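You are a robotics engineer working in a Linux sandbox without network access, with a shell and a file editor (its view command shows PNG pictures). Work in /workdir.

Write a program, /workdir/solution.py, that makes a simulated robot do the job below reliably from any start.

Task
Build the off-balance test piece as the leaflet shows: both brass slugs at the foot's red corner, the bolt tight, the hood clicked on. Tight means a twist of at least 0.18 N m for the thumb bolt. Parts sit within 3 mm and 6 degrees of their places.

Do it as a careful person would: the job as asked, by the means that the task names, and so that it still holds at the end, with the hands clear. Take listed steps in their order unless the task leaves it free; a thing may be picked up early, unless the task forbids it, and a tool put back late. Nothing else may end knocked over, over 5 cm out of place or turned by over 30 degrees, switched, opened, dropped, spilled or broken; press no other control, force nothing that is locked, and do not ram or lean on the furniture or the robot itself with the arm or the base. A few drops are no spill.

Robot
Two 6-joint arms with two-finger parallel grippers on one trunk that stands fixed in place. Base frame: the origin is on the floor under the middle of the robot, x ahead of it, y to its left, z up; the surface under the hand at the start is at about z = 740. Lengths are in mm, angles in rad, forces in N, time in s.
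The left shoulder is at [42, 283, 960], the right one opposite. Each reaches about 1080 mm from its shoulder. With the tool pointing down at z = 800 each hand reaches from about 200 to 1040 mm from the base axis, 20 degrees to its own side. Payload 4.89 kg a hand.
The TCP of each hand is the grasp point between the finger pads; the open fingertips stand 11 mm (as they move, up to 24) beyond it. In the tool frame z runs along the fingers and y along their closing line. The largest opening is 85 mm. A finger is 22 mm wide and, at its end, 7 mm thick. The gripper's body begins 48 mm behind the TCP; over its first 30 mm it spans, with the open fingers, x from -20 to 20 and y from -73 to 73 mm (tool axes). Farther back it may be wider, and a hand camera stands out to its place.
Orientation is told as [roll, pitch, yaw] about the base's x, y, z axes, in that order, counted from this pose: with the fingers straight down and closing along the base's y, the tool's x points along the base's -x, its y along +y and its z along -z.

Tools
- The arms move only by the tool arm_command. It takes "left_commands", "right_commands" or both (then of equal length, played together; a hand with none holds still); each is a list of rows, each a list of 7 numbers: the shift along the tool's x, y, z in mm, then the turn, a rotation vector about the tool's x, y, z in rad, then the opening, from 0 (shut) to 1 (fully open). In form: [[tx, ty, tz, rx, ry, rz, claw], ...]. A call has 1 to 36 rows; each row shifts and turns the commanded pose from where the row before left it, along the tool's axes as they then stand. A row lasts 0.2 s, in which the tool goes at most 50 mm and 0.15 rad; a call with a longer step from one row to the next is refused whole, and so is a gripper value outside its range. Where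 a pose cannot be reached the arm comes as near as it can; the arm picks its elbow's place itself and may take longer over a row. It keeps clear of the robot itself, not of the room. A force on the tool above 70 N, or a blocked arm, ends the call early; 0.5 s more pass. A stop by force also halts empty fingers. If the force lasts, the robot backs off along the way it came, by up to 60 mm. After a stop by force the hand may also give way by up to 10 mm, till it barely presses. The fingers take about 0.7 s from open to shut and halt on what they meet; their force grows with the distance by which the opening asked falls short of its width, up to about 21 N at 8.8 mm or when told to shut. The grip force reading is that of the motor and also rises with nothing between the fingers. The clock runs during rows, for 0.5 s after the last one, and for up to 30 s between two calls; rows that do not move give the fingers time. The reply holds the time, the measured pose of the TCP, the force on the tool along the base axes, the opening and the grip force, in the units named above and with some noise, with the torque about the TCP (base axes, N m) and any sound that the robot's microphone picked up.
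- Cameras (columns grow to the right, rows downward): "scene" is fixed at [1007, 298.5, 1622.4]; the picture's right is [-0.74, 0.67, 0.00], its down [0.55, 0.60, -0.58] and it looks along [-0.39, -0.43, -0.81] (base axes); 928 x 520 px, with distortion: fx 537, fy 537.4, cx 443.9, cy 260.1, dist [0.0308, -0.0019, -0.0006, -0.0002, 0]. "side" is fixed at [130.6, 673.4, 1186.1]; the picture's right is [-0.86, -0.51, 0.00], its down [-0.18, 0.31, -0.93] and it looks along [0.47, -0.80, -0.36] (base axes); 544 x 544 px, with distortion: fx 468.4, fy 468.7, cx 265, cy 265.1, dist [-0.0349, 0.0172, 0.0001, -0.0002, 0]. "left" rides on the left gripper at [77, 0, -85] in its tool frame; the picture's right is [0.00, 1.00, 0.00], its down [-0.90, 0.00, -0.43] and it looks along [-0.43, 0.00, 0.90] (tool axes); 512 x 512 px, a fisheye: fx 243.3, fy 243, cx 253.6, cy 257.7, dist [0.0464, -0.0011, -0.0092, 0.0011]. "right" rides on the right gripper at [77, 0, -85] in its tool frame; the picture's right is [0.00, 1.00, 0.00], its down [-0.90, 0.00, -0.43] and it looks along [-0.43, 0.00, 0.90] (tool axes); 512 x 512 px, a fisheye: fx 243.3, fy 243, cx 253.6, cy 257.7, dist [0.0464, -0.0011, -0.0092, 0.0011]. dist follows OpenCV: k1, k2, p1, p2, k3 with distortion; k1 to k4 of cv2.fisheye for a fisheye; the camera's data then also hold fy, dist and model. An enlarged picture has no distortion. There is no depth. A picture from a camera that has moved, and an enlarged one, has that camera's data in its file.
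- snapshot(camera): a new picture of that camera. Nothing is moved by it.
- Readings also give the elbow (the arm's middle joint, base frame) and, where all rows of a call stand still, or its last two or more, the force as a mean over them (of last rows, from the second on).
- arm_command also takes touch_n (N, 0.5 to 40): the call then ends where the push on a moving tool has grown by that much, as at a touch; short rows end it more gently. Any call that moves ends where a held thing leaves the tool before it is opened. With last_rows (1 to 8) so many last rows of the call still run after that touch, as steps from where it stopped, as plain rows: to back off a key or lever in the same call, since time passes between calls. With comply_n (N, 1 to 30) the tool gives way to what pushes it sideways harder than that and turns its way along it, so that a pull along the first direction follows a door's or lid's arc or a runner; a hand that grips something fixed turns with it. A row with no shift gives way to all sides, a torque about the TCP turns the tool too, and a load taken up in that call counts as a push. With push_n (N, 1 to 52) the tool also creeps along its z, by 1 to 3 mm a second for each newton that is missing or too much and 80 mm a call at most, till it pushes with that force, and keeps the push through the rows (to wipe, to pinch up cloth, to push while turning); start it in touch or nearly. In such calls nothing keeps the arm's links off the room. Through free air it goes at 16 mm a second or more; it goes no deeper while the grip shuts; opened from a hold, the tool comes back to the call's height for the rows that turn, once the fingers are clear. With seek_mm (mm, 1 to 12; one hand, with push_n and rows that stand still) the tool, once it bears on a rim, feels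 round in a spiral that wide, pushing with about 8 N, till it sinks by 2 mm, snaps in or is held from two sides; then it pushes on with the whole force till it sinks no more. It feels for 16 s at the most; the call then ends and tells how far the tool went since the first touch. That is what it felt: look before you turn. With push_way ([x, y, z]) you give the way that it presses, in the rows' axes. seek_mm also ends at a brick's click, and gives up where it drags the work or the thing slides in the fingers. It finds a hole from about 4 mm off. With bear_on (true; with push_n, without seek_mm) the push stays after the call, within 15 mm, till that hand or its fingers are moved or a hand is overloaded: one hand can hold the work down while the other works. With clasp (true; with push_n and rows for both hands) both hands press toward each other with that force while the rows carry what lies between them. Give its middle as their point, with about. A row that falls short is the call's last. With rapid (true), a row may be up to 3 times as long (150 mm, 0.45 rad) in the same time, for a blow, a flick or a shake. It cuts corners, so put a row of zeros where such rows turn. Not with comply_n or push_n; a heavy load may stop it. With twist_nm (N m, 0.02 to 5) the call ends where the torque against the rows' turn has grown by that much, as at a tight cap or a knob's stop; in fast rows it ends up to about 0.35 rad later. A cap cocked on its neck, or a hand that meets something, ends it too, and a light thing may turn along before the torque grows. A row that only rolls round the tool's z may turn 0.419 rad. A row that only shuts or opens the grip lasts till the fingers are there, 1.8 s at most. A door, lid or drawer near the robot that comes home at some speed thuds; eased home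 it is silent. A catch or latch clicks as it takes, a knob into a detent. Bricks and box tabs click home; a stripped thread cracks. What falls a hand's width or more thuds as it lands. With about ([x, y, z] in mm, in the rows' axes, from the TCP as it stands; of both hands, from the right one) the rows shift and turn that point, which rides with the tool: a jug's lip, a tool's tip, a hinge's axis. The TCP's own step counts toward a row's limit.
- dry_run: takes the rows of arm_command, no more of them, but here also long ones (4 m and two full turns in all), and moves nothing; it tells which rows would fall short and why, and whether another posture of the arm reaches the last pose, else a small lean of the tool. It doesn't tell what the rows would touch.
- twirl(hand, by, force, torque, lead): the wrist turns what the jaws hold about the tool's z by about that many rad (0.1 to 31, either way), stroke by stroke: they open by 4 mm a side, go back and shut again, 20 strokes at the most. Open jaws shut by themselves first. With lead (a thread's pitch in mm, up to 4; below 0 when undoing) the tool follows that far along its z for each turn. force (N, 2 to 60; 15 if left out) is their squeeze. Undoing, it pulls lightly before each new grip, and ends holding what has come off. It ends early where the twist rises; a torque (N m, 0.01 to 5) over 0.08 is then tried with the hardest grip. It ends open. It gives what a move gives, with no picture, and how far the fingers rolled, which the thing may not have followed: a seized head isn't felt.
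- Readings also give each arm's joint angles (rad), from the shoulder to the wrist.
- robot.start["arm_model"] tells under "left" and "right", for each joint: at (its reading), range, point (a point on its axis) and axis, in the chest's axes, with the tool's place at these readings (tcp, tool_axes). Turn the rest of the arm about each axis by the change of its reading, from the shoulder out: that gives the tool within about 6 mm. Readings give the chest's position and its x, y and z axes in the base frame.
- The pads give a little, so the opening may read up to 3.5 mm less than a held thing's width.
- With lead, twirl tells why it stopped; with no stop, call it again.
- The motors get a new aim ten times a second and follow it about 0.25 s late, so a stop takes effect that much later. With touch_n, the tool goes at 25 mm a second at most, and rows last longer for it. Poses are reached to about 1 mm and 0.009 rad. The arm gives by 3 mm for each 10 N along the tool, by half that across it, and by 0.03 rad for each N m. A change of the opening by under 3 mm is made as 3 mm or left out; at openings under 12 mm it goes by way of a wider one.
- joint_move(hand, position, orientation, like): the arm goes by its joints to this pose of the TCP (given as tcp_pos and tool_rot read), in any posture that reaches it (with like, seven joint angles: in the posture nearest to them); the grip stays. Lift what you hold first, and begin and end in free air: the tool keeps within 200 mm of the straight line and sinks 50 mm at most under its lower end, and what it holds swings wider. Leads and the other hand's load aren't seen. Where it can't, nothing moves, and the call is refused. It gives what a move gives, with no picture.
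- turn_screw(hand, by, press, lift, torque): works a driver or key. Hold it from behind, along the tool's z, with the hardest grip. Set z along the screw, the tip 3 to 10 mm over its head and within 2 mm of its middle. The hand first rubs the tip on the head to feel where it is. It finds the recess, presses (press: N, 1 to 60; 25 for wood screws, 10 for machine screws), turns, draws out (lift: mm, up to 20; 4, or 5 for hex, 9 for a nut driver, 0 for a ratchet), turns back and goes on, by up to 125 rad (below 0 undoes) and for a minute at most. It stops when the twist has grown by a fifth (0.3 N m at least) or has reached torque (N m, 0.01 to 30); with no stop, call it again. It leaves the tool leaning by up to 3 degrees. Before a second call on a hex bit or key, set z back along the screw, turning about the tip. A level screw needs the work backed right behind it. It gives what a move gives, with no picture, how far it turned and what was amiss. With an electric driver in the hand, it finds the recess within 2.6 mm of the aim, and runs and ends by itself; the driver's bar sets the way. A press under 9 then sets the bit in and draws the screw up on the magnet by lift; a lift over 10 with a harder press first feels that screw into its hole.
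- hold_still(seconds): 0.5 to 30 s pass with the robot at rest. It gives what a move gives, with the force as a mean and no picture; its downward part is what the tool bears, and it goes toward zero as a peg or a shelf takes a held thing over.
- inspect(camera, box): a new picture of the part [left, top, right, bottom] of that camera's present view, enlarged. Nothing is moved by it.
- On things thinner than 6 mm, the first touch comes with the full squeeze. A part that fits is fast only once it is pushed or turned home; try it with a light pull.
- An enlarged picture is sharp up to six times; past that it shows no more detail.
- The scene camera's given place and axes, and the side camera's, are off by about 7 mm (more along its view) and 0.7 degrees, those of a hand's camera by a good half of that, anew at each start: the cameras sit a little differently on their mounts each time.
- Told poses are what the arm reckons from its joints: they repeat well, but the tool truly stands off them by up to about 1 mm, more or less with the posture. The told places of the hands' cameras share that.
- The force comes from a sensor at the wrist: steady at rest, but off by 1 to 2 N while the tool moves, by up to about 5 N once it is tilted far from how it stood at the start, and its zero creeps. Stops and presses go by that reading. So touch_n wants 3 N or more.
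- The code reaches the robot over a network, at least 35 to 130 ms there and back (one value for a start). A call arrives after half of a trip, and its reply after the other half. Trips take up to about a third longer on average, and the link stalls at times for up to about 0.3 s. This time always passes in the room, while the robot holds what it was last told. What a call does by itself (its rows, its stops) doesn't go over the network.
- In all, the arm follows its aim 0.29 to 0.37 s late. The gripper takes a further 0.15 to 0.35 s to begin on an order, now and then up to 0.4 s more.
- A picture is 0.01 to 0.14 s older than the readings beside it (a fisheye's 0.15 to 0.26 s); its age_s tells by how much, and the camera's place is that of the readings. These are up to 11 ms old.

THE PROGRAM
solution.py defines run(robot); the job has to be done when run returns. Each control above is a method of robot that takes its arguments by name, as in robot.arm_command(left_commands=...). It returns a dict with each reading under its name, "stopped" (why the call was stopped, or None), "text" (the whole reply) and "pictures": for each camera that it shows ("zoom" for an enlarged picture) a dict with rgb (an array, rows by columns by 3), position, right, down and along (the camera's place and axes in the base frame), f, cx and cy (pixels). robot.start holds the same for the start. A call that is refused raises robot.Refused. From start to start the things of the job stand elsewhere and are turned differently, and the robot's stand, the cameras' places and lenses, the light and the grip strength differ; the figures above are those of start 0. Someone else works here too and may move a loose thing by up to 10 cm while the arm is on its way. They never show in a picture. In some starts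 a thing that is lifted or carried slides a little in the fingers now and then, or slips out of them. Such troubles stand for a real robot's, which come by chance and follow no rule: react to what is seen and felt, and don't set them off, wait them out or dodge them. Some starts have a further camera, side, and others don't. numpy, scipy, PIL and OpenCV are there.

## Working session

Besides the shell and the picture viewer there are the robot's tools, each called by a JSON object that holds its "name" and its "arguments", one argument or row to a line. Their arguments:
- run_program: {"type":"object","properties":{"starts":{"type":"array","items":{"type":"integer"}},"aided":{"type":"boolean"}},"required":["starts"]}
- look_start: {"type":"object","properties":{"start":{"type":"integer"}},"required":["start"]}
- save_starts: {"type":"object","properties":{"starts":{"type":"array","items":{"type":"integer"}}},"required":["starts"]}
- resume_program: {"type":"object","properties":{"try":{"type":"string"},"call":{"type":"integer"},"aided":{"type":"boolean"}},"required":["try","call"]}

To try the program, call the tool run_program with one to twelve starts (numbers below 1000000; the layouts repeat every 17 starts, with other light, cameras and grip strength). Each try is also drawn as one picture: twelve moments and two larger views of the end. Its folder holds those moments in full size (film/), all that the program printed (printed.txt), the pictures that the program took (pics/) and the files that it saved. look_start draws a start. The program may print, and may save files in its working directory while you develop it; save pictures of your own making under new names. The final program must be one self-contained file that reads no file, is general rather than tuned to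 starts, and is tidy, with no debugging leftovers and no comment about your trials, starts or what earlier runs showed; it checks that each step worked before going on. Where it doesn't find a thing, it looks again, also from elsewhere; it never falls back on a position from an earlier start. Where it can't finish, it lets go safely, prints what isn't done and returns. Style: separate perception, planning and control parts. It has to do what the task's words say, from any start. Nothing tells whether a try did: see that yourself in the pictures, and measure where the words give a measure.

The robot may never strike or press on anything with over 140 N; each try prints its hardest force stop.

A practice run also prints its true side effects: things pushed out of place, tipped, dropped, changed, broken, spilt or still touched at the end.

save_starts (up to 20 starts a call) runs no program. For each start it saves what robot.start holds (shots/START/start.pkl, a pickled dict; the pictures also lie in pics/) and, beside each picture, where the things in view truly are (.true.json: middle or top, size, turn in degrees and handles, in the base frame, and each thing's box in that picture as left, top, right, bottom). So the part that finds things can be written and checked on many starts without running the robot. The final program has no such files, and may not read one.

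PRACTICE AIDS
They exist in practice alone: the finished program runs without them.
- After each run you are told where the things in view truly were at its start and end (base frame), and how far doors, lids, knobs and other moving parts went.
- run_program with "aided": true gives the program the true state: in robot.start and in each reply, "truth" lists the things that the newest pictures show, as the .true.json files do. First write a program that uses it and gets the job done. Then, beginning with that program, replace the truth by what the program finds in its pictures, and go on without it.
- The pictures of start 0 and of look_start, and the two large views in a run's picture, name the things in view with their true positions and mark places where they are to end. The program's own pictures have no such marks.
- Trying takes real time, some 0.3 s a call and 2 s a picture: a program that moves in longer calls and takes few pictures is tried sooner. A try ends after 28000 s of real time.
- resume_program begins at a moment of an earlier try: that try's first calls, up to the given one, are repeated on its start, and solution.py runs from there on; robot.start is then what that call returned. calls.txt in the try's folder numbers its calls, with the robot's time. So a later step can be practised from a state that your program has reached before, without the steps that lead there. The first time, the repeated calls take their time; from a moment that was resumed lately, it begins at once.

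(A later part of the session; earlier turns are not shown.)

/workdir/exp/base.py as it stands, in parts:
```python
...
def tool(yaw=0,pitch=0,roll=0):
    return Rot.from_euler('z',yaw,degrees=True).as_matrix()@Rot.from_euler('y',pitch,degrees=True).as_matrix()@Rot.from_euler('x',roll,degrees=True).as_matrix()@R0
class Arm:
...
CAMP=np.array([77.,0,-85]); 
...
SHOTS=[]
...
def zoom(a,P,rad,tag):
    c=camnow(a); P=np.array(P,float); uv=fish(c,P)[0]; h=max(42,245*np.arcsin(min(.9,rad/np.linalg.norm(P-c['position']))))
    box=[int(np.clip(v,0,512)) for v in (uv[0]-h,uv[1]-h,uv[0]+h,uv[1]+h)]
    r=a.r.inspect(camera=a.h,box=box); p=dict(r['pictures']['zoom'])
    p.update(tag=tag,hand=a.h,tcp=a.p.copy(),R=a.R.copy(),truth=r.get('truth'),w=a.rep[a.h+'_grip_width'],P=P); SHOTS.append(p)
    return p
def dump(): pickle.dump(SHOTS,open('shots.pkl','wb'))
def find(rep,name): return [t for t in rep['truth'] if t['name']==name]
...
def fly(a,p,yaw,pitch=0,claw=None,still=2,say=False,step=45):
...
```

View /workdir/pics/m.png

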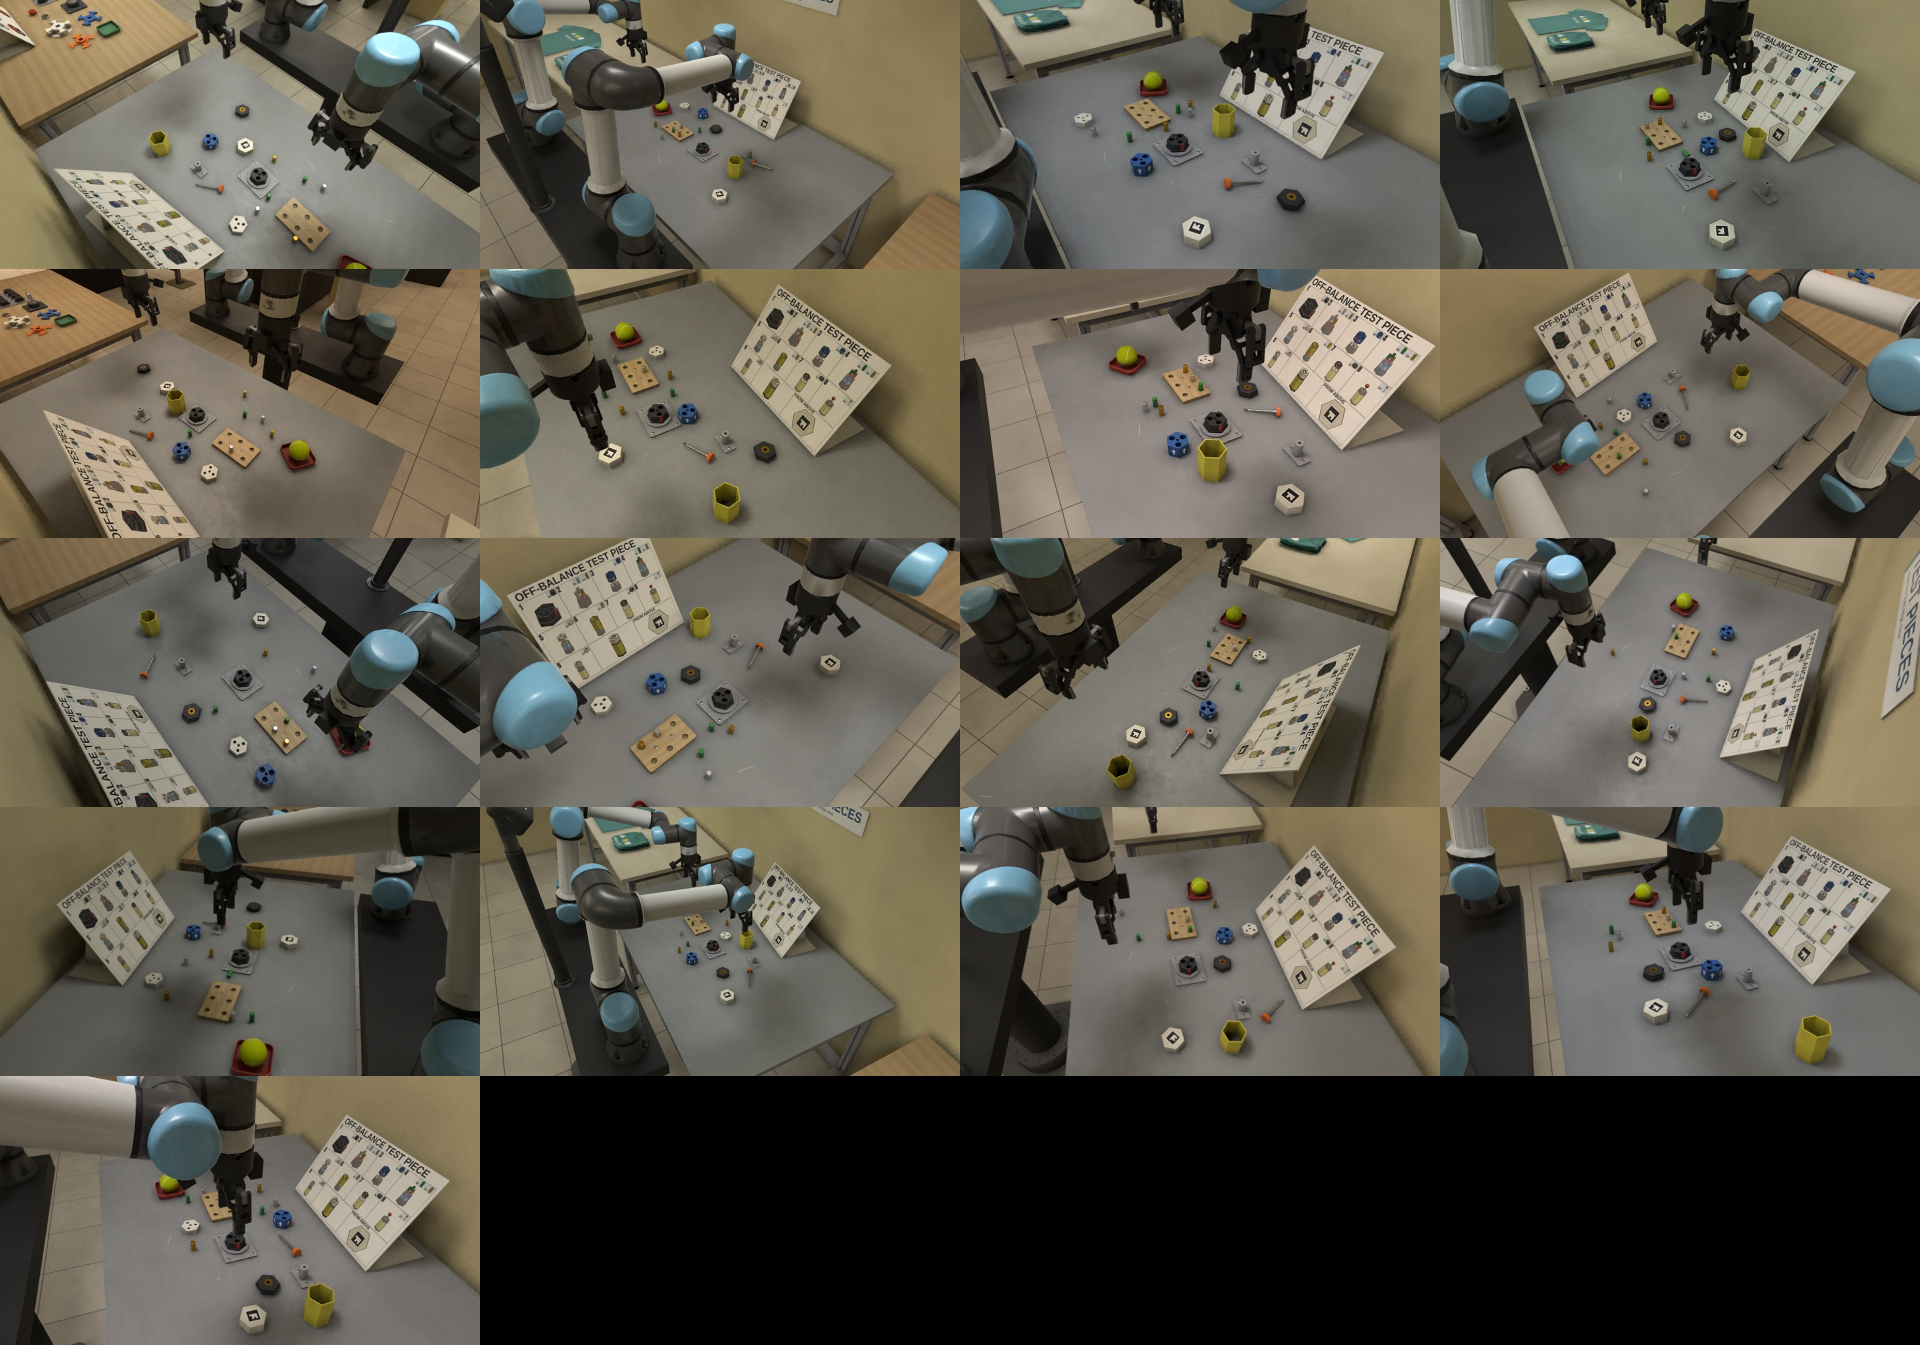

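View /workdir/pics/m2.png

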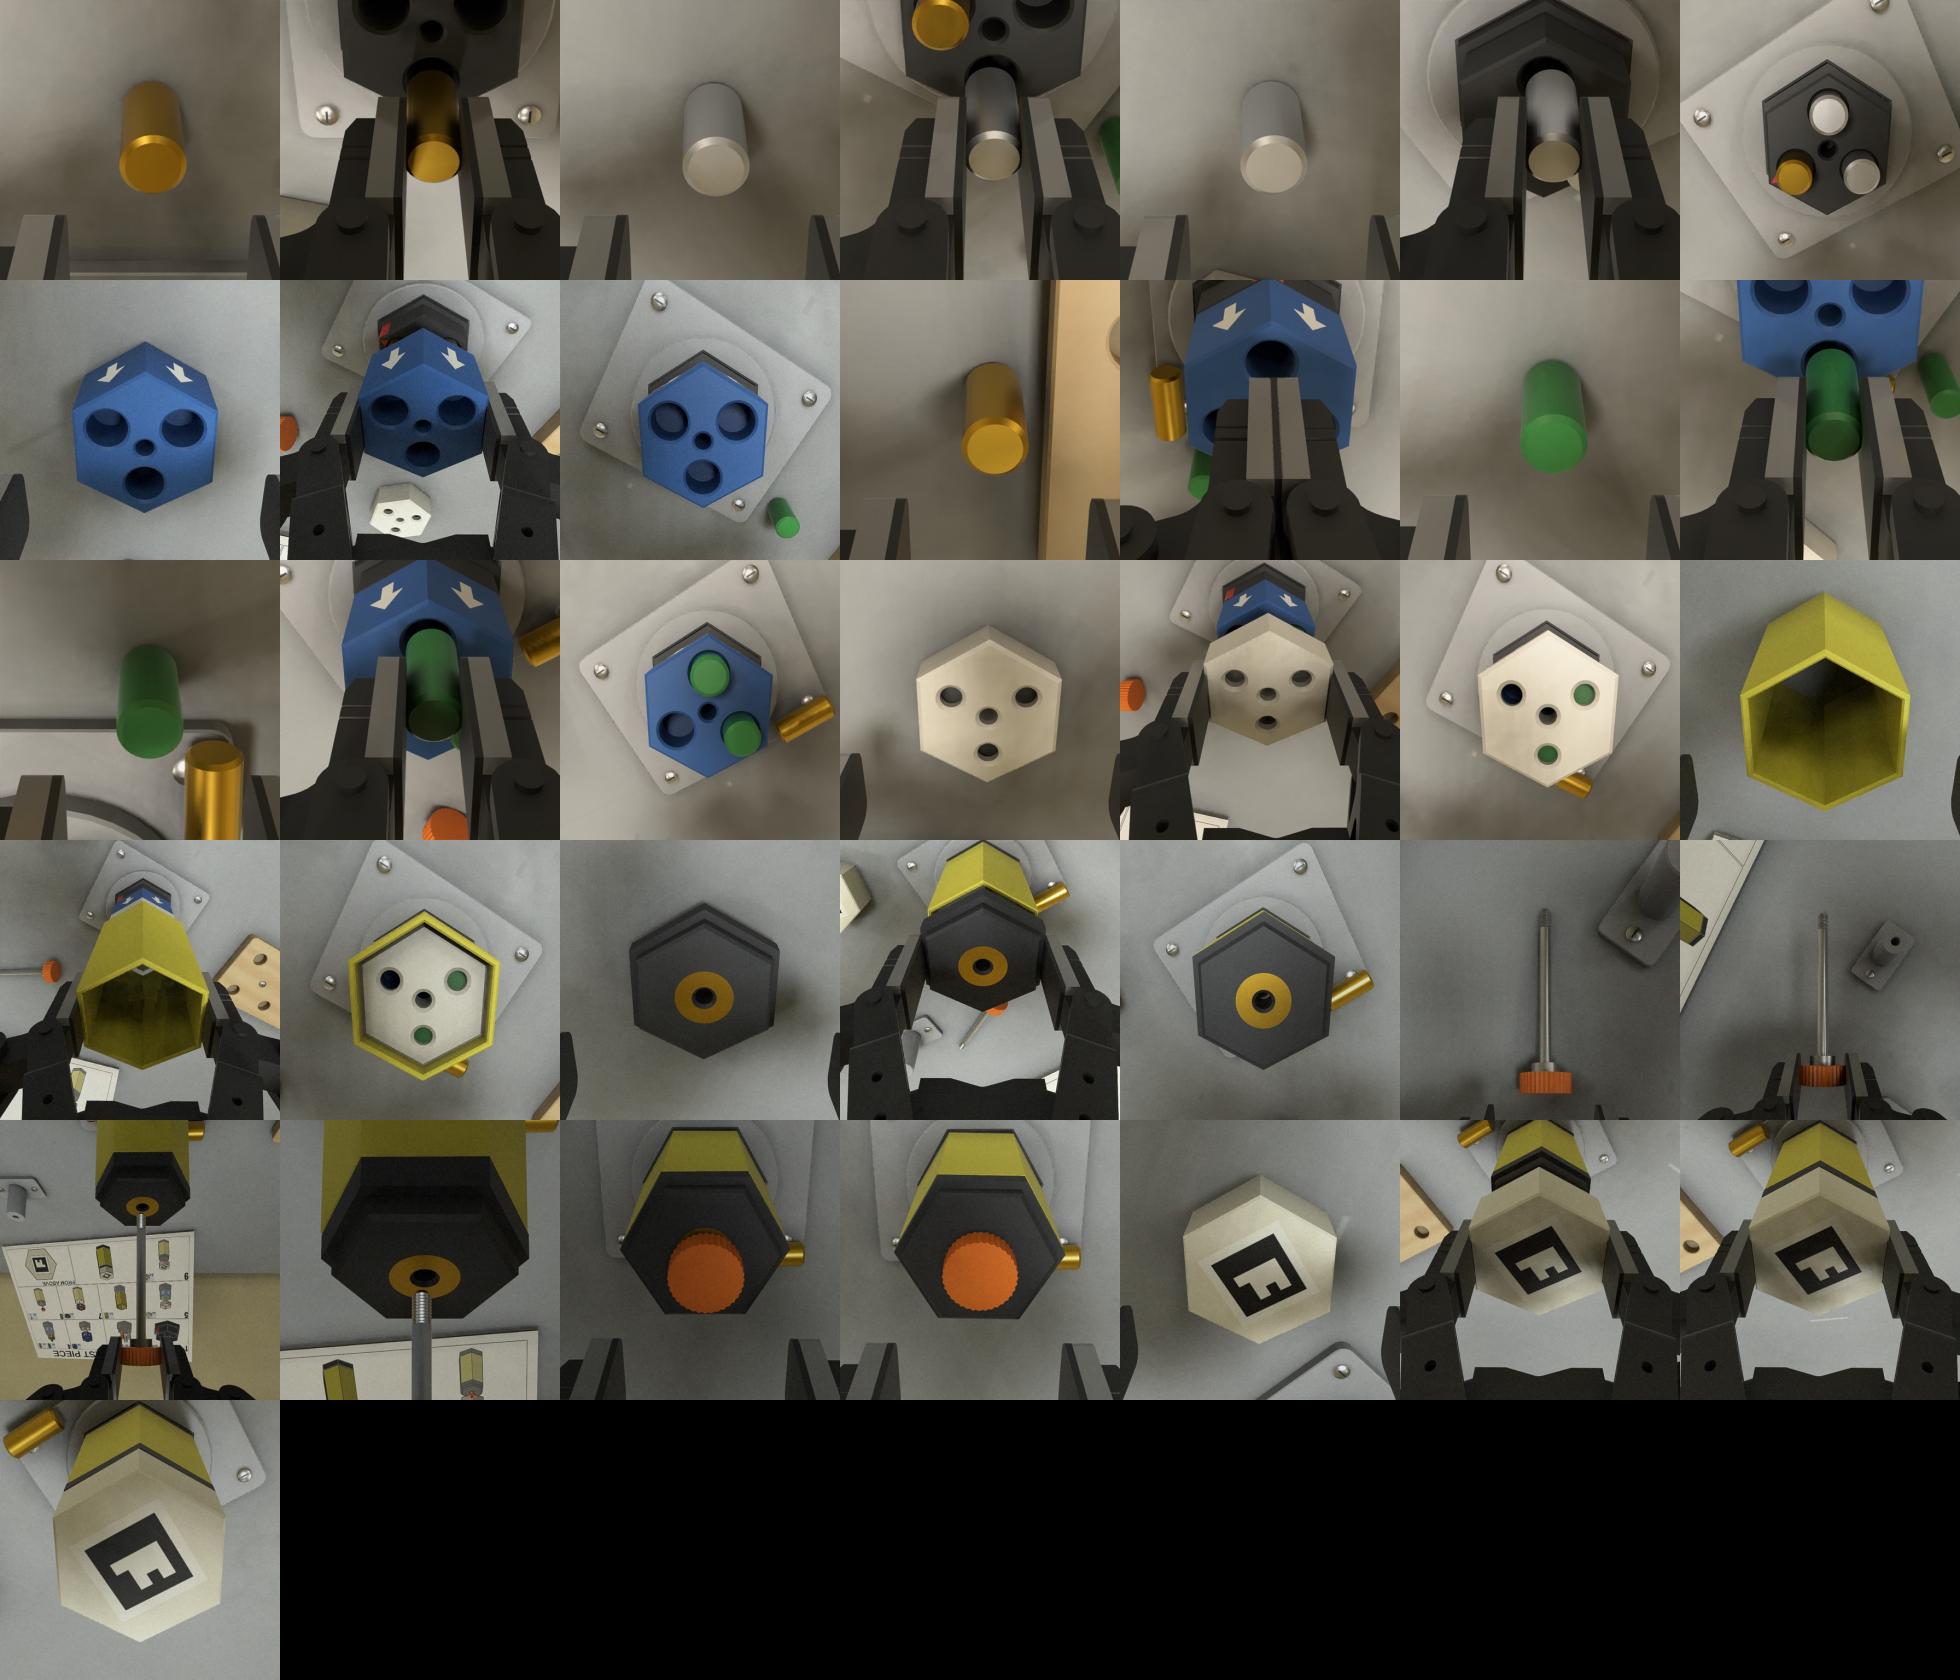

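```bash
cd /workdir && cat > exp/e7.py <<'E'
def shot(a,box,tag):
    r=a.r.inspect(camera=a.h,box=box); p=dict(r['pictures']['zoom'])
    p.update(tag=tag,hand=a.h,tcp=a.p.copy(),R=a.R.copy(),truth=r.get('truth'),w=a.rep[a.h+'_grip_width']); SHOTS.append(p)
def run(robot):
    L=Arm(robot,'left');Rr=Arm(robot,'right')
    F=np.array(find(robot.start,'test piece foot')[0]['centre'])+[3,-2,8]
    try:
        fly(Rr,[450,-550,1050],0,still=0)
        for a,s in ((L,1),(Rr,-1)):
            for x,y in ((470,390),(630,520),(790,390),(630,260),(790,130),(630,0),(470,130)):
                fly(a,[x,s*y,1050],0,still=1); shot(a,[128,80,384,336],'survey')
            for yaw,pitch,d in ((0,12,300),(75,0,205),(0,-22,240),(-75,0,205)):
                R=tool(yaw,pitch); fly(a,F-R@[-.4325,0,.9016]*d-R@CAMP,yaw,pitch); zoom(a,F,52,'calib')
            if a is L: fly(L,[450,550,1050],0,still=0)
    finally:
        SHOTS[0]['start']={k:v for k,v in robot.start.items()}; dump()
E
cat exp/base.py exp/e7.py > solution.py
```

```text
(no output)
```

{"name": "run_program", "arguments": {
  "starts": [21,22,24,25,26,27,28,30,32,33,34,46],
  "aided": true
}}

```text
start 21: the program ran to its end; ended at 65 s after 46 calls; force stops 0; side effects: none; picture: runs/009_start21/film.png
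truly, at the start (base frame, mm): brass slug middle [480.0, 113.0, 756.0], turned 122.0 degrees; aluminium slug middle [546.0, 251.0, 756.0], turned 17.0 degrees; aluminium slug middle [730.0, 250.0, 761.0], turned -90.0 degrees; brass slug middle [582.0, 316.0, 756.0], turned 86.0 degrees; green plastic slug middle [570.0, 184.0, 756.0], turned -159.0 degrees; green plastic slug middle [771.0, 90.0, 756.0], turned -143.0 degrees; slug carrier middle [842.0, 128.0, 759.0], turned 18.0 degrees; slug keeper middle [837.0, 251.0, 750.0], turned 91.0 degrees; six-sided sleeve middle [713.0, -42.0, 781.0], turned -38.0 degrees; end plate middle [644.0, -355.0, 751.0], turned -58.0 degrees; thumb bolt middle [883.0, -51.0, 748.0], turned -69.0 degrees; marker hood middle [663.0, -161.0, 753.0], turned 121.0 degrees; tennis ball middle [596.0, 429.0, 777.0], turned 56.0 degrees; small red dish middle [596.0, 429.0, 750.0], turned -124.0 degrees; test piece foot middle [695.0, 50.0, 762.0], turned -90.0 degrees
truly, at the end (base frame, mm): brass slug middle [480.0, 113.0, 756.0], turned 122.0 degrees; aluminium slug middle [546.0, 251.0, 756.0], turned 17.0 degrees; aluminium slug middle [730.0, 250.0, 761.0], turned -90.0 degrees; brass slug middle [582.0, 316.0, 756.0], turned 86.0 degrees; green plastic slug middle [570.0, 184.0, 756.0], turned -159.0 degrees; green plastic slug middle [771.0, 90.0, 756.0], turned -143.0 degrees; slug carrier middle [842.0, 128.0, 759.0], turned 18.0 degrees; slug keeper middle [837.0, 251.0, 750.0], turned 91.0 degrees; six-sided sleeve middle [713.0, -42.0, 781.0], turned -38.0 degrees; end plate middle [644.0, -355.0, 751.0], turned -58.0 degrees; thumb bolt middle [883.0, -51.0, 748.0], turned -69.0 degrees; marker hood middle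 [663.0, -161.0, 753.0], turned 121.0 degrees; test piece foot middle [695.0, 50.0, 762.0], turned -90.0 degrees; tennis ball middle [596.0, 429.0, 777.0], turned 56.0 degrees; small red dish middle [596.0, 429.0, 750.0], turned -124.0 degrees; test piece leaflet middle [1053.0, 139.0, 873.0], turned -98.0 degrees

start 22: the program ran to its end; ended at 62 s after 46 calls; force stops 0; side effects: none; picture: runs/009_start22/film.png
truly, at the start (base frame, mm): brass slug middle [608.0, 67.0, 756.0], turned -55.0 degrees; aluminium slug middle [660.0, 307.0, 756.0], turned -92.0 degrees; aluminium slug middle [730.0, 200.0, 761.0], turned -90.0 degrees; brass slug middle [796.0, 140.0, 756.0], turned 48.0 degrees; green plastic slug middle [581.0, 160.0, 756.0], turned -16.0 degrees; green plastic slug middle [770.0, 65.0, 756.0], turned 134.0 degrees; slug carrier middle [773.0, -38.0, 759.0], turned 91.0 degrees; slug keeper middle [805.0, 276.0, 750.0], turned 64.0 degrees; six-sided sleeve middle [725.0, -343.0, 781.0], turned 67.0 degrees; end plate middle [902.0, -252.0, 751.0], turned -174.0 degrees; thumb bolt middle [743.0, -160.0, 748.0], turned 116.0 degrees; marker hood middle [531.0, -70.0, 753.0], turned -53.0 degrees; tennis ball middle [736.0, 406.0, 777.0], turned 92.0 degrees; small red dish middle [736.0, 406.0, 750.0], turned -88.0 degrees; test piece foot middle [695.0, 0.0, 762.0], turned -90.0 degrees
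truly, at the end (base frame, mm): brass slug middle [608.0, 67.0, 756.0], turned -55.0 degrees; aluminium slug middle [660.0, 307.0, 756.0], turned -92.0 degrees; aluminium slug middle [730.0, 200.0, 761.0], turned -90.0 degrees; brass slug middle [796.0, 140.0, 756.0], turned 48.0 degrees; green plastic slug middle [581.0, 160.0, 756.0], turned -16.0 degrees; green plastic slug middle [770.0, 65.0, 756.0], turned 134.0 degrees; slug carrier middle [773.0, -38.0, 759.0], turned 91.0 degrees; slug keeper middle [805.0, 276.0, 750.0], turned 64.0 degrees; six-sided sleeve middle [725.0, -343.0, 781.0], turned 67.0 degrees; end plate middle [902.0, -252.0, 751.0], turned -174.0 degrees; thumb bolt middle [743.0, -160.0, 748.0], turned 116.0 degrees; marker hood middle [531.0, -70.0, 753.0], turned -53.0 degrees; test piece foot middle [695.0, 0.0, 762.0], turned -90.0 degrees; tennis ball middle [736.0, 406.0, 777.0], turned 92.0 degrees; small red dish middle [736.0, 406.0, 750.0], turned -88.0 degrees; test piece leaflet middle [1105.0, -112.0, 873.0], turned -88.0 degrees
 fly [ 450.  550. 1050.] err [-1.4 -0.2 -1.6]

start 24: the program ran to its end; ended at 60 s after 46 calls; force stops 0; side effects: none; picture: runs/009_start24/film.png
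truly, at the start (base frame, mm): brass slug middle [558.0, 44.0, 756.0], turned -180.0 degrees; aluminium slug middle [475.0, 110.0, 756.0], turned 135.0 degrees; aluminium slug middle [839.0, -13.0, 756.0], turned -130.0 degrees; brass slug middle [773.0, 77.0, 756.0], turned -48.0 degrees; green plastic slug middle [630.0, 100.0, 761.0], turned -90.0 degrees; green plastic slug middle [717.0, 50.0, 756.0], turned 38.0 degrees; slug carrier middle [750.0, -110.0, 759.0], turned -37.0 degrees; slug keeper middle [753.0, -13.0, 750.0], turned -103.0 degrees; six-sided sleeve middle [582.0, -445.0, 781.0], turned -137.0 degrees; end plate middle [542.0, -111.0, 751.0], turned -108.0 degrees; thumb bolt middle [665.0, -236.0, 748.0], turned 150.0 degrees; marker hood middle [419.0, -262.0, 753.0], turned -173.0 degrees; test piece foot middle [645.0, -100.0, 762.0], turned -90.0 degrees; tennis ball middle [762.0, 245.0, 777.0], turned 93.0 degrees; small red dish middle [762.0, 245.0, 750.0], turned -87.0 degrees
truly, at the end (base frame, mm): brass slug middle [558.0, 44.0, 756.0], turned -180.0 degrees; aluminium slug middle [475.0, 110.0, 756.0], turned 135.0 degrees; aluminium slug middle [839.0, -13.0, 756.0], turned -130.0 degrees; brass slug middle [773.0, 77.0, 756.0], turned -48.0 degrees; green plastic slug middle [630.0, 100.0, 761.0], turned -90.0 degrees; green plastic slug middle [717.0, 50.0, 756.0], turned 38.0 degrees; slug carrier middle [750.0, -110.0, 759.0], turned -37.0 degrees; slug keeper middle [753.0, -13.0, 750.0], turned -103.0 degrees; six-sided sleeve middle [582.0, -445.0, 781.0], turned -137.0 degrees; end plate middle [542.0, -111.0, 751.0], turned -108.0 degrees; thumb bolt middle [665.0, -236.0, 748.0], turned 150.0 degrees; marker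 hood middle [419.0, -262.0, 753.0], turned -173.0 degrees; test piece foot middle [645.0, -100.0, 762.0], turned -90.0 degrees; tennis ball middle [762.0, 245.0, 777.0], turned 93.0 degrees; small red dish middle [762.0, 245.0, 750.0], turned -87.0 degrees; test piece leaflet middle [1046.0, -134.0, 873.0], turned -87.0 degrees

start 25: the program ran to its end; ended at 60 s after 46 calls; force stops 0; side effects: none; picture: runs/009_start25/film.png
truly, at the start (base frame, mm): brass slug middle [461.0, -36.0, 756.0], turned 84.0 degrees; aluminium slug middle [376.0, 118.0, 756.0], turned 65.0 degrees; aluminium slug middle [630.0, 200.0, 761.0], turned -90.0 degrees; brass slug middle [630.0, 250.0, 761.0], turned -90.0 degrees; green plastic slug middle [580.0, 200.0, 761.0], turned -90.0 degrees; green plastic slug middle [731.0, 34.0, 756.0], turned -29.0 degrees; slug carrier middle [739.0, 284.0, 759.0], turned 37.0 degrees; slug keeper middle [747.0, 171.0, 750.0], turned 163.0 degrees; six-sided sleeve middle [729.0, -377.0, 781.0], turned -64.0 degrees; end plate middle [798.0, -4.0, 751.0], turned -20.0 degrees; thumb bolt middle [817.0, -242.0, 748.0], turned -48.0 degrees; marker hood middle [377.0, -162.0, 753.0], turned -42.0 degrees; test piece foot middle [595.0, 0.0, 762.0], turned -90.0 degrees; tennis ball middle [459.0, 349.0, 777.0], turned 70.0 degrees; small red dish middle [459.0, 349.0, 750.0], turned -110.0 degrees
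truly, at the end (base frame, mm): brass slug middle [461.0, -36.0, 756.0], turned 84.0 degrees; aluminium slug middle [376.0, 118.0, 756.0], turned 65.0 degrees; aluminium slug middle [630.0, 200.0, 761.0], turned -90.0 degrees; brass slug middle [630.0, 250.0, 761.0], turned -90.0 degrees; green plastic slug middle [580.0, 200.0, 761.0], turned -90.0 degrees; green plastic slug middle [731.0, 34.0, 756.0], turned -29.0 degrees; slug carrier middle [739.0, 284.0, 759.0], turned 37.0 degrees; slug keeper middle [747.0, 171.0, 750.0], turned 163.0 degrees; six-sided sleeve middle [729.0, -377.0, 781.0], turned -64.0 degrees; end plate middle [798.0, -4.0, 751.0], turned -20.0 degrees; thumb bolt middle [817.0, -242.0, 748.0], turned -48.0 degrees; marker hood middle [377.0, -162.0, 753.0], turned -42.0 degrees; test piece foot middle [595.0, 0.0, 762.0], turned -90.0 degrees; tennis ball middle [459.0, 349.0, 777.0], turned 70.0 degrees; small red dish middle [459.0, 349.0, 750.0], turned -110.0 degrees; test piece leaflet middle [1009.0, 43.0, 873.0], turned -89.0 degrees

start 26: the program ran to its end; ended at 61 s after 46 calls; force stops 0; side effects: none; picture: runs/009_start26/film.png
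truly, at the start (base frame, mm): brass slug middle [562.0, -53.0, 756.0], turned 23.0 degrees; aluminium slug middle [510.0, 74.0, 756.0], turned -156.0 degrees; aluminium slug middle [680.0, 100.0, 761.0], turned -90.0 degrees; brass slug middle [680.0, 150.0, 761.0], turned -90.0 degrees; green plastic slug middle [565.0, 50.0, 756.0], turned -63.0 degrees; green plastic slug middle [602.0, -19.0, 756.0], turned -139.0 degrees; slug carrier middle [808.0, 6.0, 759.0], turned 2.0 degrees; slug keeper middle [856.0, 159.0, 750.0], turned 177.0 degrees; six-sided sleeve middle [890.0, -231.0, 781.0], turned -135.0 degrees; end plate middle [774.0, -92.0, 751.0], turned 139.0 degrees; thumb bolt middle [697.0, -282.0, 748.0], turned 110.0 degrees; marker hood middle [523.0, -424.0, 753.0], turned -179.0 degrees; tennis ball middle [525.0, 271.0, 777.0], turned 99.0 degrees; test piece foot middle [645.0, -100.0, 762.0], turned -90.0 degrees; small red dish middle [525.0, 271.0, 750.0], turned -81.0 degrees
truly, at the end (base frame, mm): brass slug middle [562.0, -53.0, 756.0], turned 23.0 degrees; aluminium slug middle [510.0, 74.0, 756.0], turned -156.0 degrees; aluminium slug middle [680.0, 100.0, 761.0], turned -90.0 degrees; brass slug middle [680.0, 150.0, 761.0], turned -90.0 degrees; green plastic slug middle [565.0, 50.0, 756.0], turned -63.0 degrees; green plastic slug middle [602.0, -19.0, 756.0], turned -139.0 degrees; slug carrier middle [808.0, 6.0, 759.0], turned 2.0 degrees; slug keeper middle [856.0, 159.0, 750.0], turned 177.0 degrees; six-sided sleeve middle [890.0, -231.0, 781.0], turned -135.0 degrees; end plate middle [774.0, -92.0, 751.0], turned 139.0 degrees; thumb bolt middle [697.0, -282.0, 748.0], turned 110.0 degrees; marker hood middle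 [523.0, -424.0, 753.0], turned -179.0 degrees; test piece foot middle [645.0, -100.0, 762.0], turned -90.0 degrees; tennis ball middle [525.0, 271.0, 777.0], turned 99.0 degrees; small red dish middle [525.0, 271.0, 750.0], turned -81.0 degrees; test piece leaflet middle [1051.0, -8.0, 873.0], turned -89.0 degrees
 fly [ 450.  550. 1050.] err [ 1.  -0.3  2.8]

start 27: the program ran to its end; ended at 61 s after 46 calls; force stops 0; side effects: none; picture: runs/009_start27/film.png
truly, at the start (base frame, mm): brass slug middle [689.0, -82.0, 756.0], turned -56.0 degrees; aluminium slug middle [602.0, 119.0, 756.0], turned 129.0 degrees; aluminium slug middle [730.0, 50.0, 761.0], turned -90.0 degrees; brass slug middle [754.0, 127.0, 756.0], turned -101.0 degrees; green plastic slug middle [626.0, 28.0, 756.0], turned 60.0 degrees; green plastic slug middle [816.0, -105.0, 756.0], turned 94.0 degrees; slug carrier middle [777.0, -246.0, 759.0], turned -132.0 degrees; slug keeper middle [822.0, 74.0, 750.0], turned -131.0 degrees; six-sided sleeve middle [683.0, -550.0, 781.0], turned -7.0 degrees; end plate middle [680.0, -329.0, 751.0], turned -115.0 degrees; thumb bolt middle [763.0, -384.0, 748.0], turned -94.0 degrees; marker hood middle [636.0, -437.0, 753.0], turned 13.0 degrees; tennis ball middle [640.0, 219.0, 777.0], turned 91.0 degrees; small red dish middle [640.0, 219.0, 750.0], turned -89.0 degrees; test piece foot middle [695.0, -150.0, 762.0], turned -90.0 degrees
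truly, at the end (base frame, mm): brass slug middle [689.0, -82.0, 756.0], turned -56.0 degrees; aluminium slug middle [602.0, 119.0, 756.0], turned 129.0 degrees; aluminium slug middle [730.0, 50.0, 761.0], turned -90.0 degrees; brass slug middle [754.0, 127.0, 756.0], turned -101.0 degrees; green plastic slug middle [626.0, 28.0, 756.0], turned 60.0 degrees; green plastic slug middle [816.0, -105.0, 756.0], turned 94.0 degrees; slug carrier middle [777.0, -246.0, 759.0], turned -132.0 degrees; slug keeper middle [822.0, 74.0, 750.0], turned -131.0 degrees; six-sided sleeve middle [683.0, -550.0, 781.0], turned -7.0 degrees; end plate middle [680.0, -329.0, 751.0], turned -115.0 degrees; thumb bolt middle [763.0, -384.0, 748.0], turned -94.0 degrees; marker hood middle [636.0, -437.0, 753.0], turned 13.0 degrees; test piece foot middle [695.0, -150.0, 762.0], turned -90.0 degrees; test piece leaflet middle [1016.0, -203.0, 873.0], turned -94.0 degrees; tennis ball middle [640.0, 219.0, 777.0], turned 91.0 degrees; small red dish middle [640.0, 219.0, 750.0], turned -89.0 degrees

start 28: the program ran to its end; ended at 58 s after 46 calls; force stops 0; side effects: none; picture: runs/009_start28/film.png
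truly, at the start (base frame, mm): brass slug middle [436.0, 33.0, 756.0], turned -159.0 degrees; aluminium slug middle [600.0, 236.0, 756.0], turned -47.0 degrees; aluminium slug middle [726.0, 47.0, 756.0], turned -28.0 degrees; brass slug middle [788.0, 196.0, 756.0], turned 116.0 degrees; green plastic slug middle [630.0, 200.0, 761.0], turned -90.0 degrees; green plastic slug middle [813.0, 75.0, 756.0], turned 156.0 degrees; slug carrier middle [803.0, 302.0, 759.0], turned -53.0 degrees; slug keeper middle [875.0, 66.0, 750.0], turned 68.0 degrees; six-sided sleeve middle [684.0, -216.0, 781.0], turned -132.0 degrees; end plate middle [657.0, -112.0, 751.0], turned -142.0 degrees; thumb bolt middle [799.0, -26.0, 748.0], turned 22.0 degrees; marker hood middle [720.0, -314.0, 753.0], turned 177.0 degrees; tennis ball middle [589.0, 372.0, 777.0], turned 77.0 degrees; test piece foot middle [645.0, 0.0, 762.0], turned -90.0 degrees; small red dish middle [589.0, 372.0, 750.0], turned -103.0 degrees
truly, at the end (base frame, mm): brass slug middle [436.0, 33.0, 756.0], turned -159.0 degrees; aluminium slug middle [600.0, 236.0, 756.0], turned -47.0 degrees; aluminium slug middle [726.0, 47.0, 756.0], turned -28.0 degrees; brass slug middle [788.0, 196.0, 756.0], turned 116.0 degrees; green plastic slug middle [630.0, 200.0, 761.0], turned -90.0 degrees; green plastic slug middle [813.0, 75.0, 756.0], turned 156.0 degrees; slug carrier middle [803.0, 302.0, 759.0], turned -53.0 degrees; slug keeper middle [875.0, 66.0, 750.0], turned 68.0 degrees; six-sided sleeve middle [684.0, -216.0, 781.0], turned -132.0 degrees; end plate middle [657.0, -112.0, 751.0], turned -142.0 degrees; thumb bolt middle [799.0, -26.0, 748.0], turned 22.0 degrees; marker hood middle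 [720.0, -314.0, 753.0], turned 177.0 degrees; test piece foot middle [645.0, 0.0, 762.0], turned -90.0 degrees; tennis ball middle [589.0, 372.0, 777.0], turned 77.0 degrees; small red dish middle [589.0, 372.0, 750.0], turned -103.0 degrees; test piece leaflet middle [1045.0, 26.0, 873.0], turned -89.0 degrees
 fly [ 450.  550. 1050.] err [-3.1 -0.3 -0.8]

start 30: the program ran to its end; ended at 61 s after 46 calls; force stops 0; side effects: none; picture: runs/009_start30/film.png
truly, at the start (base frame, mm): brass slug middle [439.0, 1.0, 756.0], turned -108.0 degrees; aluminium slug middle [499.0, 114.0, 756.0], turned 177.0 degrees; aluminium slug middle [630.0, 150.0, 761.0], turned -90.0 degrees; brass slug middle [746.0, 81.0, 756.0], turned 168.0 degrees; green plastic slug middle [580.0, 150.0, 761.0], turned -90.0 degrees; green plastic slug middle [495.0, 25.0, 756.0], turned -172.0 degrees; slug carrier middle [468.0, -80.0, 759.0], turned 70.0 degrees; slug keeper middle [691.0, -3.0, 750.0], turned 81.0 degrees; six-sided sleeve middle [754.0, -100.0, 781.0], turned -140.0 degrees; end plate middle [560.0, -218.0, 751.0], turned 65.0 degrees; thumb bolt middle [651.0, -302.0, 748.0], turned -122.0 degrees; marker hood middle [509.0, -352.0, 753.0], turned 178.0 degrees; tennis ball middle [672.0, 310.0, 777.0], turned 72.0 degrees; small red dish middle [672.0, 310.0, 750.0], turned -108.0 degrees; test piece foot middle [595.0, -50.0, 762.0], turned -90.0 degrees
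truly, at the end (base frame, mm): brass slug middle [439.0, 1.0, 756.0], turned -108.0 degrees; aluminium slug middle [499.0, 114.0, 756.0], turned 177.0 degrees; aluminium slug middle [630.0, 150.0, 761.0], turned -90.0 degrees; brass slug middle [746.0, 81.0, 756.0], turned 168.0 degrees; green plastic slug middle [580.0, 150.0, 761.0], turned -90.0 degrees; green plastic slug middle [495.0, 25.0, 756.0], turned -172.0 degrees; slug carrier middle [468.0, -80.0, 759.0], turned 70.0 degrees; slug keeper middle [691.0, -3.0, 750.0], turned 81.0 degrees; six-sided sleeve middle [754.0, -100.0, 781.0], turned -140.0 degrees; end plate middle [560.0, -218.0, 751.0], turned 65.0 degrees; thumb bolt middle [651.0, -302.0, 748.0], turned -122.0 degrees; marker hood middle [509.0, -352.0, 753.0], turned 178.0 degrees; test piece foot middle [595.0, -50.0, 762.0], turned -90.0 degrees; tennis ball middle [672.0, 310.0, 777.0], turned 72.0 degrees; test piece leaflet middle [978.0, -57.0, 873.0], turned -96.0 degrees; small red dish middle [672.0, 310.0, 750.0], turned -108.0 degrees
 fly [ 450.  550. 1050.] err [-1.8 -0.8  1. ]

start 32: the program ran to its end; ended at 61 s after 46 calls; force stops 0; side effects: none; picture: runs/009_start32/film.png
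truly, at the start (base frame, mm): brass slug middle [407.0, 101.0, 756.0], turned -137.0 degrees; aluminium slug middle [445.0, 155.0, 756.0], turned 170.0 degrees; aluminium slug middle [630.0, 200.0, 761.0], turned -90.0 degrees; brass slug middle [630.0, 250.0, 761.0], turned -90.0 degrees; green plastic slug middle [430.0, 198.0, 756.0], turned -127.0 degrees; green plastic slug middle [630.0, 150.0, 761.0], turned -90.0 degrees; slug carrier middle [647.0, -109.0, 759.0], turned 98.0 degrees; slug keeper middle [755.0, 110.0, 750.0], turned -155.0 degrees; six-sided sleeve middle [732.0, -423.0, 781.0], turned -5.0 degrees; end plate middle [494.0, -55.0, 751.0], turned 65.0 degrees; thumb bolt middle [559.0, -205.0, 748.0], turned -142.0 degrees; marker hood middle [453.0, -204.0, 753.0], turned -56.0 degrees; tennis ball middle [596.0, 384.0, 777.0], turned 53.0 degrees; small red dish middle [596.0, 384.0, 750.0], turned -127.0 degrees; test piece foot middle [595.0, 0.0, 762.0], turned -90.0 degrees
truly, at the end (base frame, mm): brass slug middle [407.0, 101.0, 756.0], turned -137.0 degrees; aluminium slug middle [445.0, 155.0, 756.0], turned 170.0 degrees; aluminium slug middle [630.0, 200.0, 761.0], turned -90.0 degrees; brass slug middle [630.0, 250.0, 761.0], turned -90.0 degrees; green plastic slug middle [430.0, 198.0, 756.0], turned -127.0 degrees; green plastic slug middle [630.0, 150.0, 761.0], turned -90.0 degrees; slug carrier middle [647.0, -109.0, 759.0], turned 98.0 degrees; slug keeper middle [755.0, 110.0, 750.0], turned -155.0 degrees; six-sided sleeve middle [732.0, -423.0, 781.0], turned -5.0 degrees; end plate middle [494.0, -55.0, 751.0], turned 65.0 degrees; thumb bolt middle [559.0, -205.0, 748.0], turned -142.0 degrees; marker hood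 middle [453.0, -204.0, 753.0], turned -56.0 degrees; test piece foot middle [595.0, 0.0, 762.0], turned -90.0 degrees; tennis ball middle [596.0, 384.0, 777.0], turned 53.0 degrees; small red dish middle [596.0, 384.0, 750.0], turned -127.0 degrees; test piece leaflet middle [987.0, -37.0, 873.0], turned -92.0 degrees

start 33: the program ran to its end; ended at 58 s after 46 calls; force stops 0; side effects: none; picture: runs/009_start33/film.png
truly, at the start (base frame, mm): brass slug middle [575.0, -74.0, 756.0], turned -168.0 degrees; aluminium slug middle [674.0, 182.0, 756.0], turned 84.0 degrees; aluminium slug middle [889.0, 46.0, 756.0], turned 173.0 degrees; brass slug middle [870.0, 141.0, 756.0], turned 99.0 degrees; green plastic slug middle [612.0, 158.0, 756.0], turned 110.0 degrees; green plastic slug middle [829.0, 18.0, 756.0], turned -7.0 degrees; slug carrier middle [871.0, -46.0, 759.0], turned 21.0 degrees; slug keeper middle [589.0, 17.0, 750.0], turned 115.0 degrees; six-sided sleeve middle [800.0, -383.0, 781.0], turned -119.0 degrees; end plate middle [726.0, -269.0, 751.0], turned -22.0 degrees; thumb bolt middle [844.0, -145.0, 748.0], turned 96.0 degrees; marker hood middle [650.0, -353.0, 753.0], turned -4.0 degrees; tennis ball middle [565.0, 245.0, 777.0], turned 90.0 degrees; small red dish middle [565.0, 245.0, 750.0], turned -90.0 degrees; test piece foot middle [695.0, -100.0, 762.0], turned -90.0 degrees
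truly, at the end (base frame, mm): brass slug middle [575.0, -74.0, 756.0], turned -168.0 degrees; aluminium slug middle [674.0, 182.0, 756.0], turned 84.0 degrees; aluminium slug middle [889.0, 46.0, 756.0], turned 173.0 degrees; brass slug middle [870.0, 141.0, 756.0], turned 99.0 degrees; green plastic slug middle [612.0, 158.0, 756.0], turned 110.0 degrees; green plastic slug middle [829.0, 18.0, 756.0], turned -7.0 degrees; slug carrier middle [871.0, -46.0, 759.0], turned 21.0 degrees; slug keeper middle [589.0, 17.0, 750.0], turned 115.0 degrees; six-sided sleeve middle [800.0, -383.0, 781.0], turned -119.0 degrees; end plate middle [726.0, -269.0, 751.0], turned -22.0 degrees; thumb bolt middle [844.0, -145.0, 748.0], turned 96.0 degrees; marker hood middle [650.0, -353.0, 753.0], turned -4.0 degrees; test piece foot middle [695.0, -100.0, 762.0], turned -90.0 degrees; tennis ball middle [565.0, 245.0, 777.0], turned 90.0 degrees; small red dish middle [565.0, 245.0, 750.0], turned -90.0 degrees; test piece leaflet middle [1095.0, -95.0, 873.0], turned -90.0 degrees
 fly [ 450.  550. 1050.] err [-2.  -1.3  1.3]

start 34: the program ran to its end; ended at 62 s after 46 calls; force stops 0; side effects: none; picture: runs/009_start34/film.png
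truly, at the start (base frame, mm): brass slug middle [552.0, 38.0, 756.0], turned -107.0 degrees; aluminium slug middle [512.0, 223.0, 756.0], turned -124.0 degrees; aluminium slug middle [731.0, 128.0, 756.0], turned -49.0 degrees; brass slug middle [713.0, 267.0, 756.0], turned 38.0 degrees; green plastic slug middle [535.0, 163.0, 756.0], turned -22.0 degrees; green plastic slug middle [672.0, 122.0, 756.0], turned -159.0 degrees; slug carrier middle [674.0, -174.0, 759.0], turned 22.0 degrees; slug keeper middle [807.0, 119.0, 750.0], turned -108.0 degrees; six-sided sleeve middle [824.0, -278.0, 781.0], turned 35.0 degrees; end plate middle [478.0, -205.0, 751.0], turned 163.0 degrees; thumb bolt middle [793.0, -42.0, 748.0], turned -54.0 degrees; marker hood middle [592.0, -71.0, 753.0], turned 166.0 degrees; test piece foot middle [645.0, 50.0, 762.0], turned -90.0 degrees; tennis ball middle [668.0, 444.0, 777.0], turned 110.0 degrees; small red dish middle [668.0, 444.0, 750.0], turned -70.0 degrees
truly, at the end (base frame, mm): brass slug middle [552.0, 38.0, 756.0], turned -107.0 degrees; aluminium slug middle [512.0, 223.0, 756.0], turned -124.0 degrees; aluminium slug middle [731.0, 128.0, 756.0], turned -49.0 degrees; brass slug middle [713.0, 267.0, 756.0], turned 38.0 degrees; green plastic slug middle [535.0, 163.0, 756.0], turned -22.0 degrees; green plastic slug middle [672.0, 122.0, 756.0], turned -159.0 degrees; slug carrier middle [674.0, -174.0, 759.0], turned 22.0 degrees; slug keeper middle [807.0, 119.0, 750.0], turned -108.0 degrees; six-sided sleeve middle [824.0, -278.0, 781.0], turned 35.0 degrees; end plate middle [478.0, -205.0, 751.0], turned 163.0 degrees; thumb bolt middle [793.0, -42.0, 748.0], turned -54.0 degrees; marker hood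 middle [592.0, -71.0, 753.0], turned 166.0 degrees; test piece foot middle [645.0, 50.0, 762.0], turned -90.0 degrees; tennis ball middle [668.0, 444.0, 777.0], turned 110.0 degrees; test piece leaflet middle [1019.0, -44.0, 873.0], turned -80.0 degrees; small red dish middle [668.0, 444.0, 750.0], turned -70.0 degrees

start 46: the program ran to its end; ended at 61 s after 46 calls; force stops 0; side effects: none; picture: runs/009_start46/film.png
truly, at the start (base frame, mm): brass slug middle [647.0, -52.0, 756.0], turned -93.0 degrees; aluminium slug middle [502.0, 207.0, 756.0], turned -11.0 degrees; aluminium slug middle [716.0, 8.0, 756.0], turned -161.0 degrees; brass slug middle [712.0, 179.0, 756.0], turned -9.0 degrees; green plastic slug middle [451.0, 197.0, 756.0], turned 79.0 degrees; green plastic slug middle [562.0, 25.0, 747.0], turned -89.0 degrees; slug carrier middle [748.0, -154.0, 759.0], turned -139.0 degrees; slug keeper middle [779.0, 119.0, 750.0], turned -55.0 degrees; six-sided sleeve middle [517.0, -159.0, 781.0], turned -45.0 degrees; end plate middle [577.0, -410.0, 751.0], turned 23.0 degrees; thumb bolt middle [702.0, -247.0, 751.0], turned -10.0 degrees; marker hood middle [402.0, -191.0, 753.0], turned -92.0 degrees; test piece foot middle [545.0, -50.0, 762.0], turned -90.0 degrees; tennis ball middle [421.0, 326.0, 777.0], turned 94.0 degrees; small red dish middle [421.0, 326.0, 750.0], turned -86.0 degrees
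truly, at the end (base frame, mm): brass slug middle [647.0, -52.0, 756.0], turned -93.0 degrees; aluminium slug middle [502.0, 207.0, 756.0], turned -11.0 degrees; aluminium slug middle [716.0, 8.0, 756.0], turned -161.0 degrees; brass slug middle [712.0, 179.0, 756.0], turned -9.0 degrees; green plastic slug middle [451.0, 197.0, 756.0], turned 79.0 degrees; green plastic slug middle [562.0, 25.0, 747.0], turned -89.0 degrees; slug carrier middle [748.0, -154.0, 759.0], turned -139.0 degrees; slug keeper middle [779.0, 119.0, 750.0], turned -55.0 degrees; six-sided sleeve middle [517.0, -159.0, 781.0], turned -45.0 degrees; end plate middle [577.0, -410.0, 751.0], turned 23.0 degrees; thumb bolt middle [702.0, -247.0, 751.0], turned -10.0 degrees; marker hood middle [402.0, -191.0, 753.0], turned -92.0 degrees; test piece foot middle [545.0, -50.0, 762.0], turned -90.0 degrees; tennis ball middle [421.0, 326.0, 777.0], turned 94.0 degrees; small red dish middle [421.0, 326.0, 750.0], turned -86.0 degrees; test piece leaflet middle [962.0, -47.0, 873.0], turned -90.0 degrees
 fly [ 450.  550. 1050.] err [-2.1  0.5 -1.6]
```

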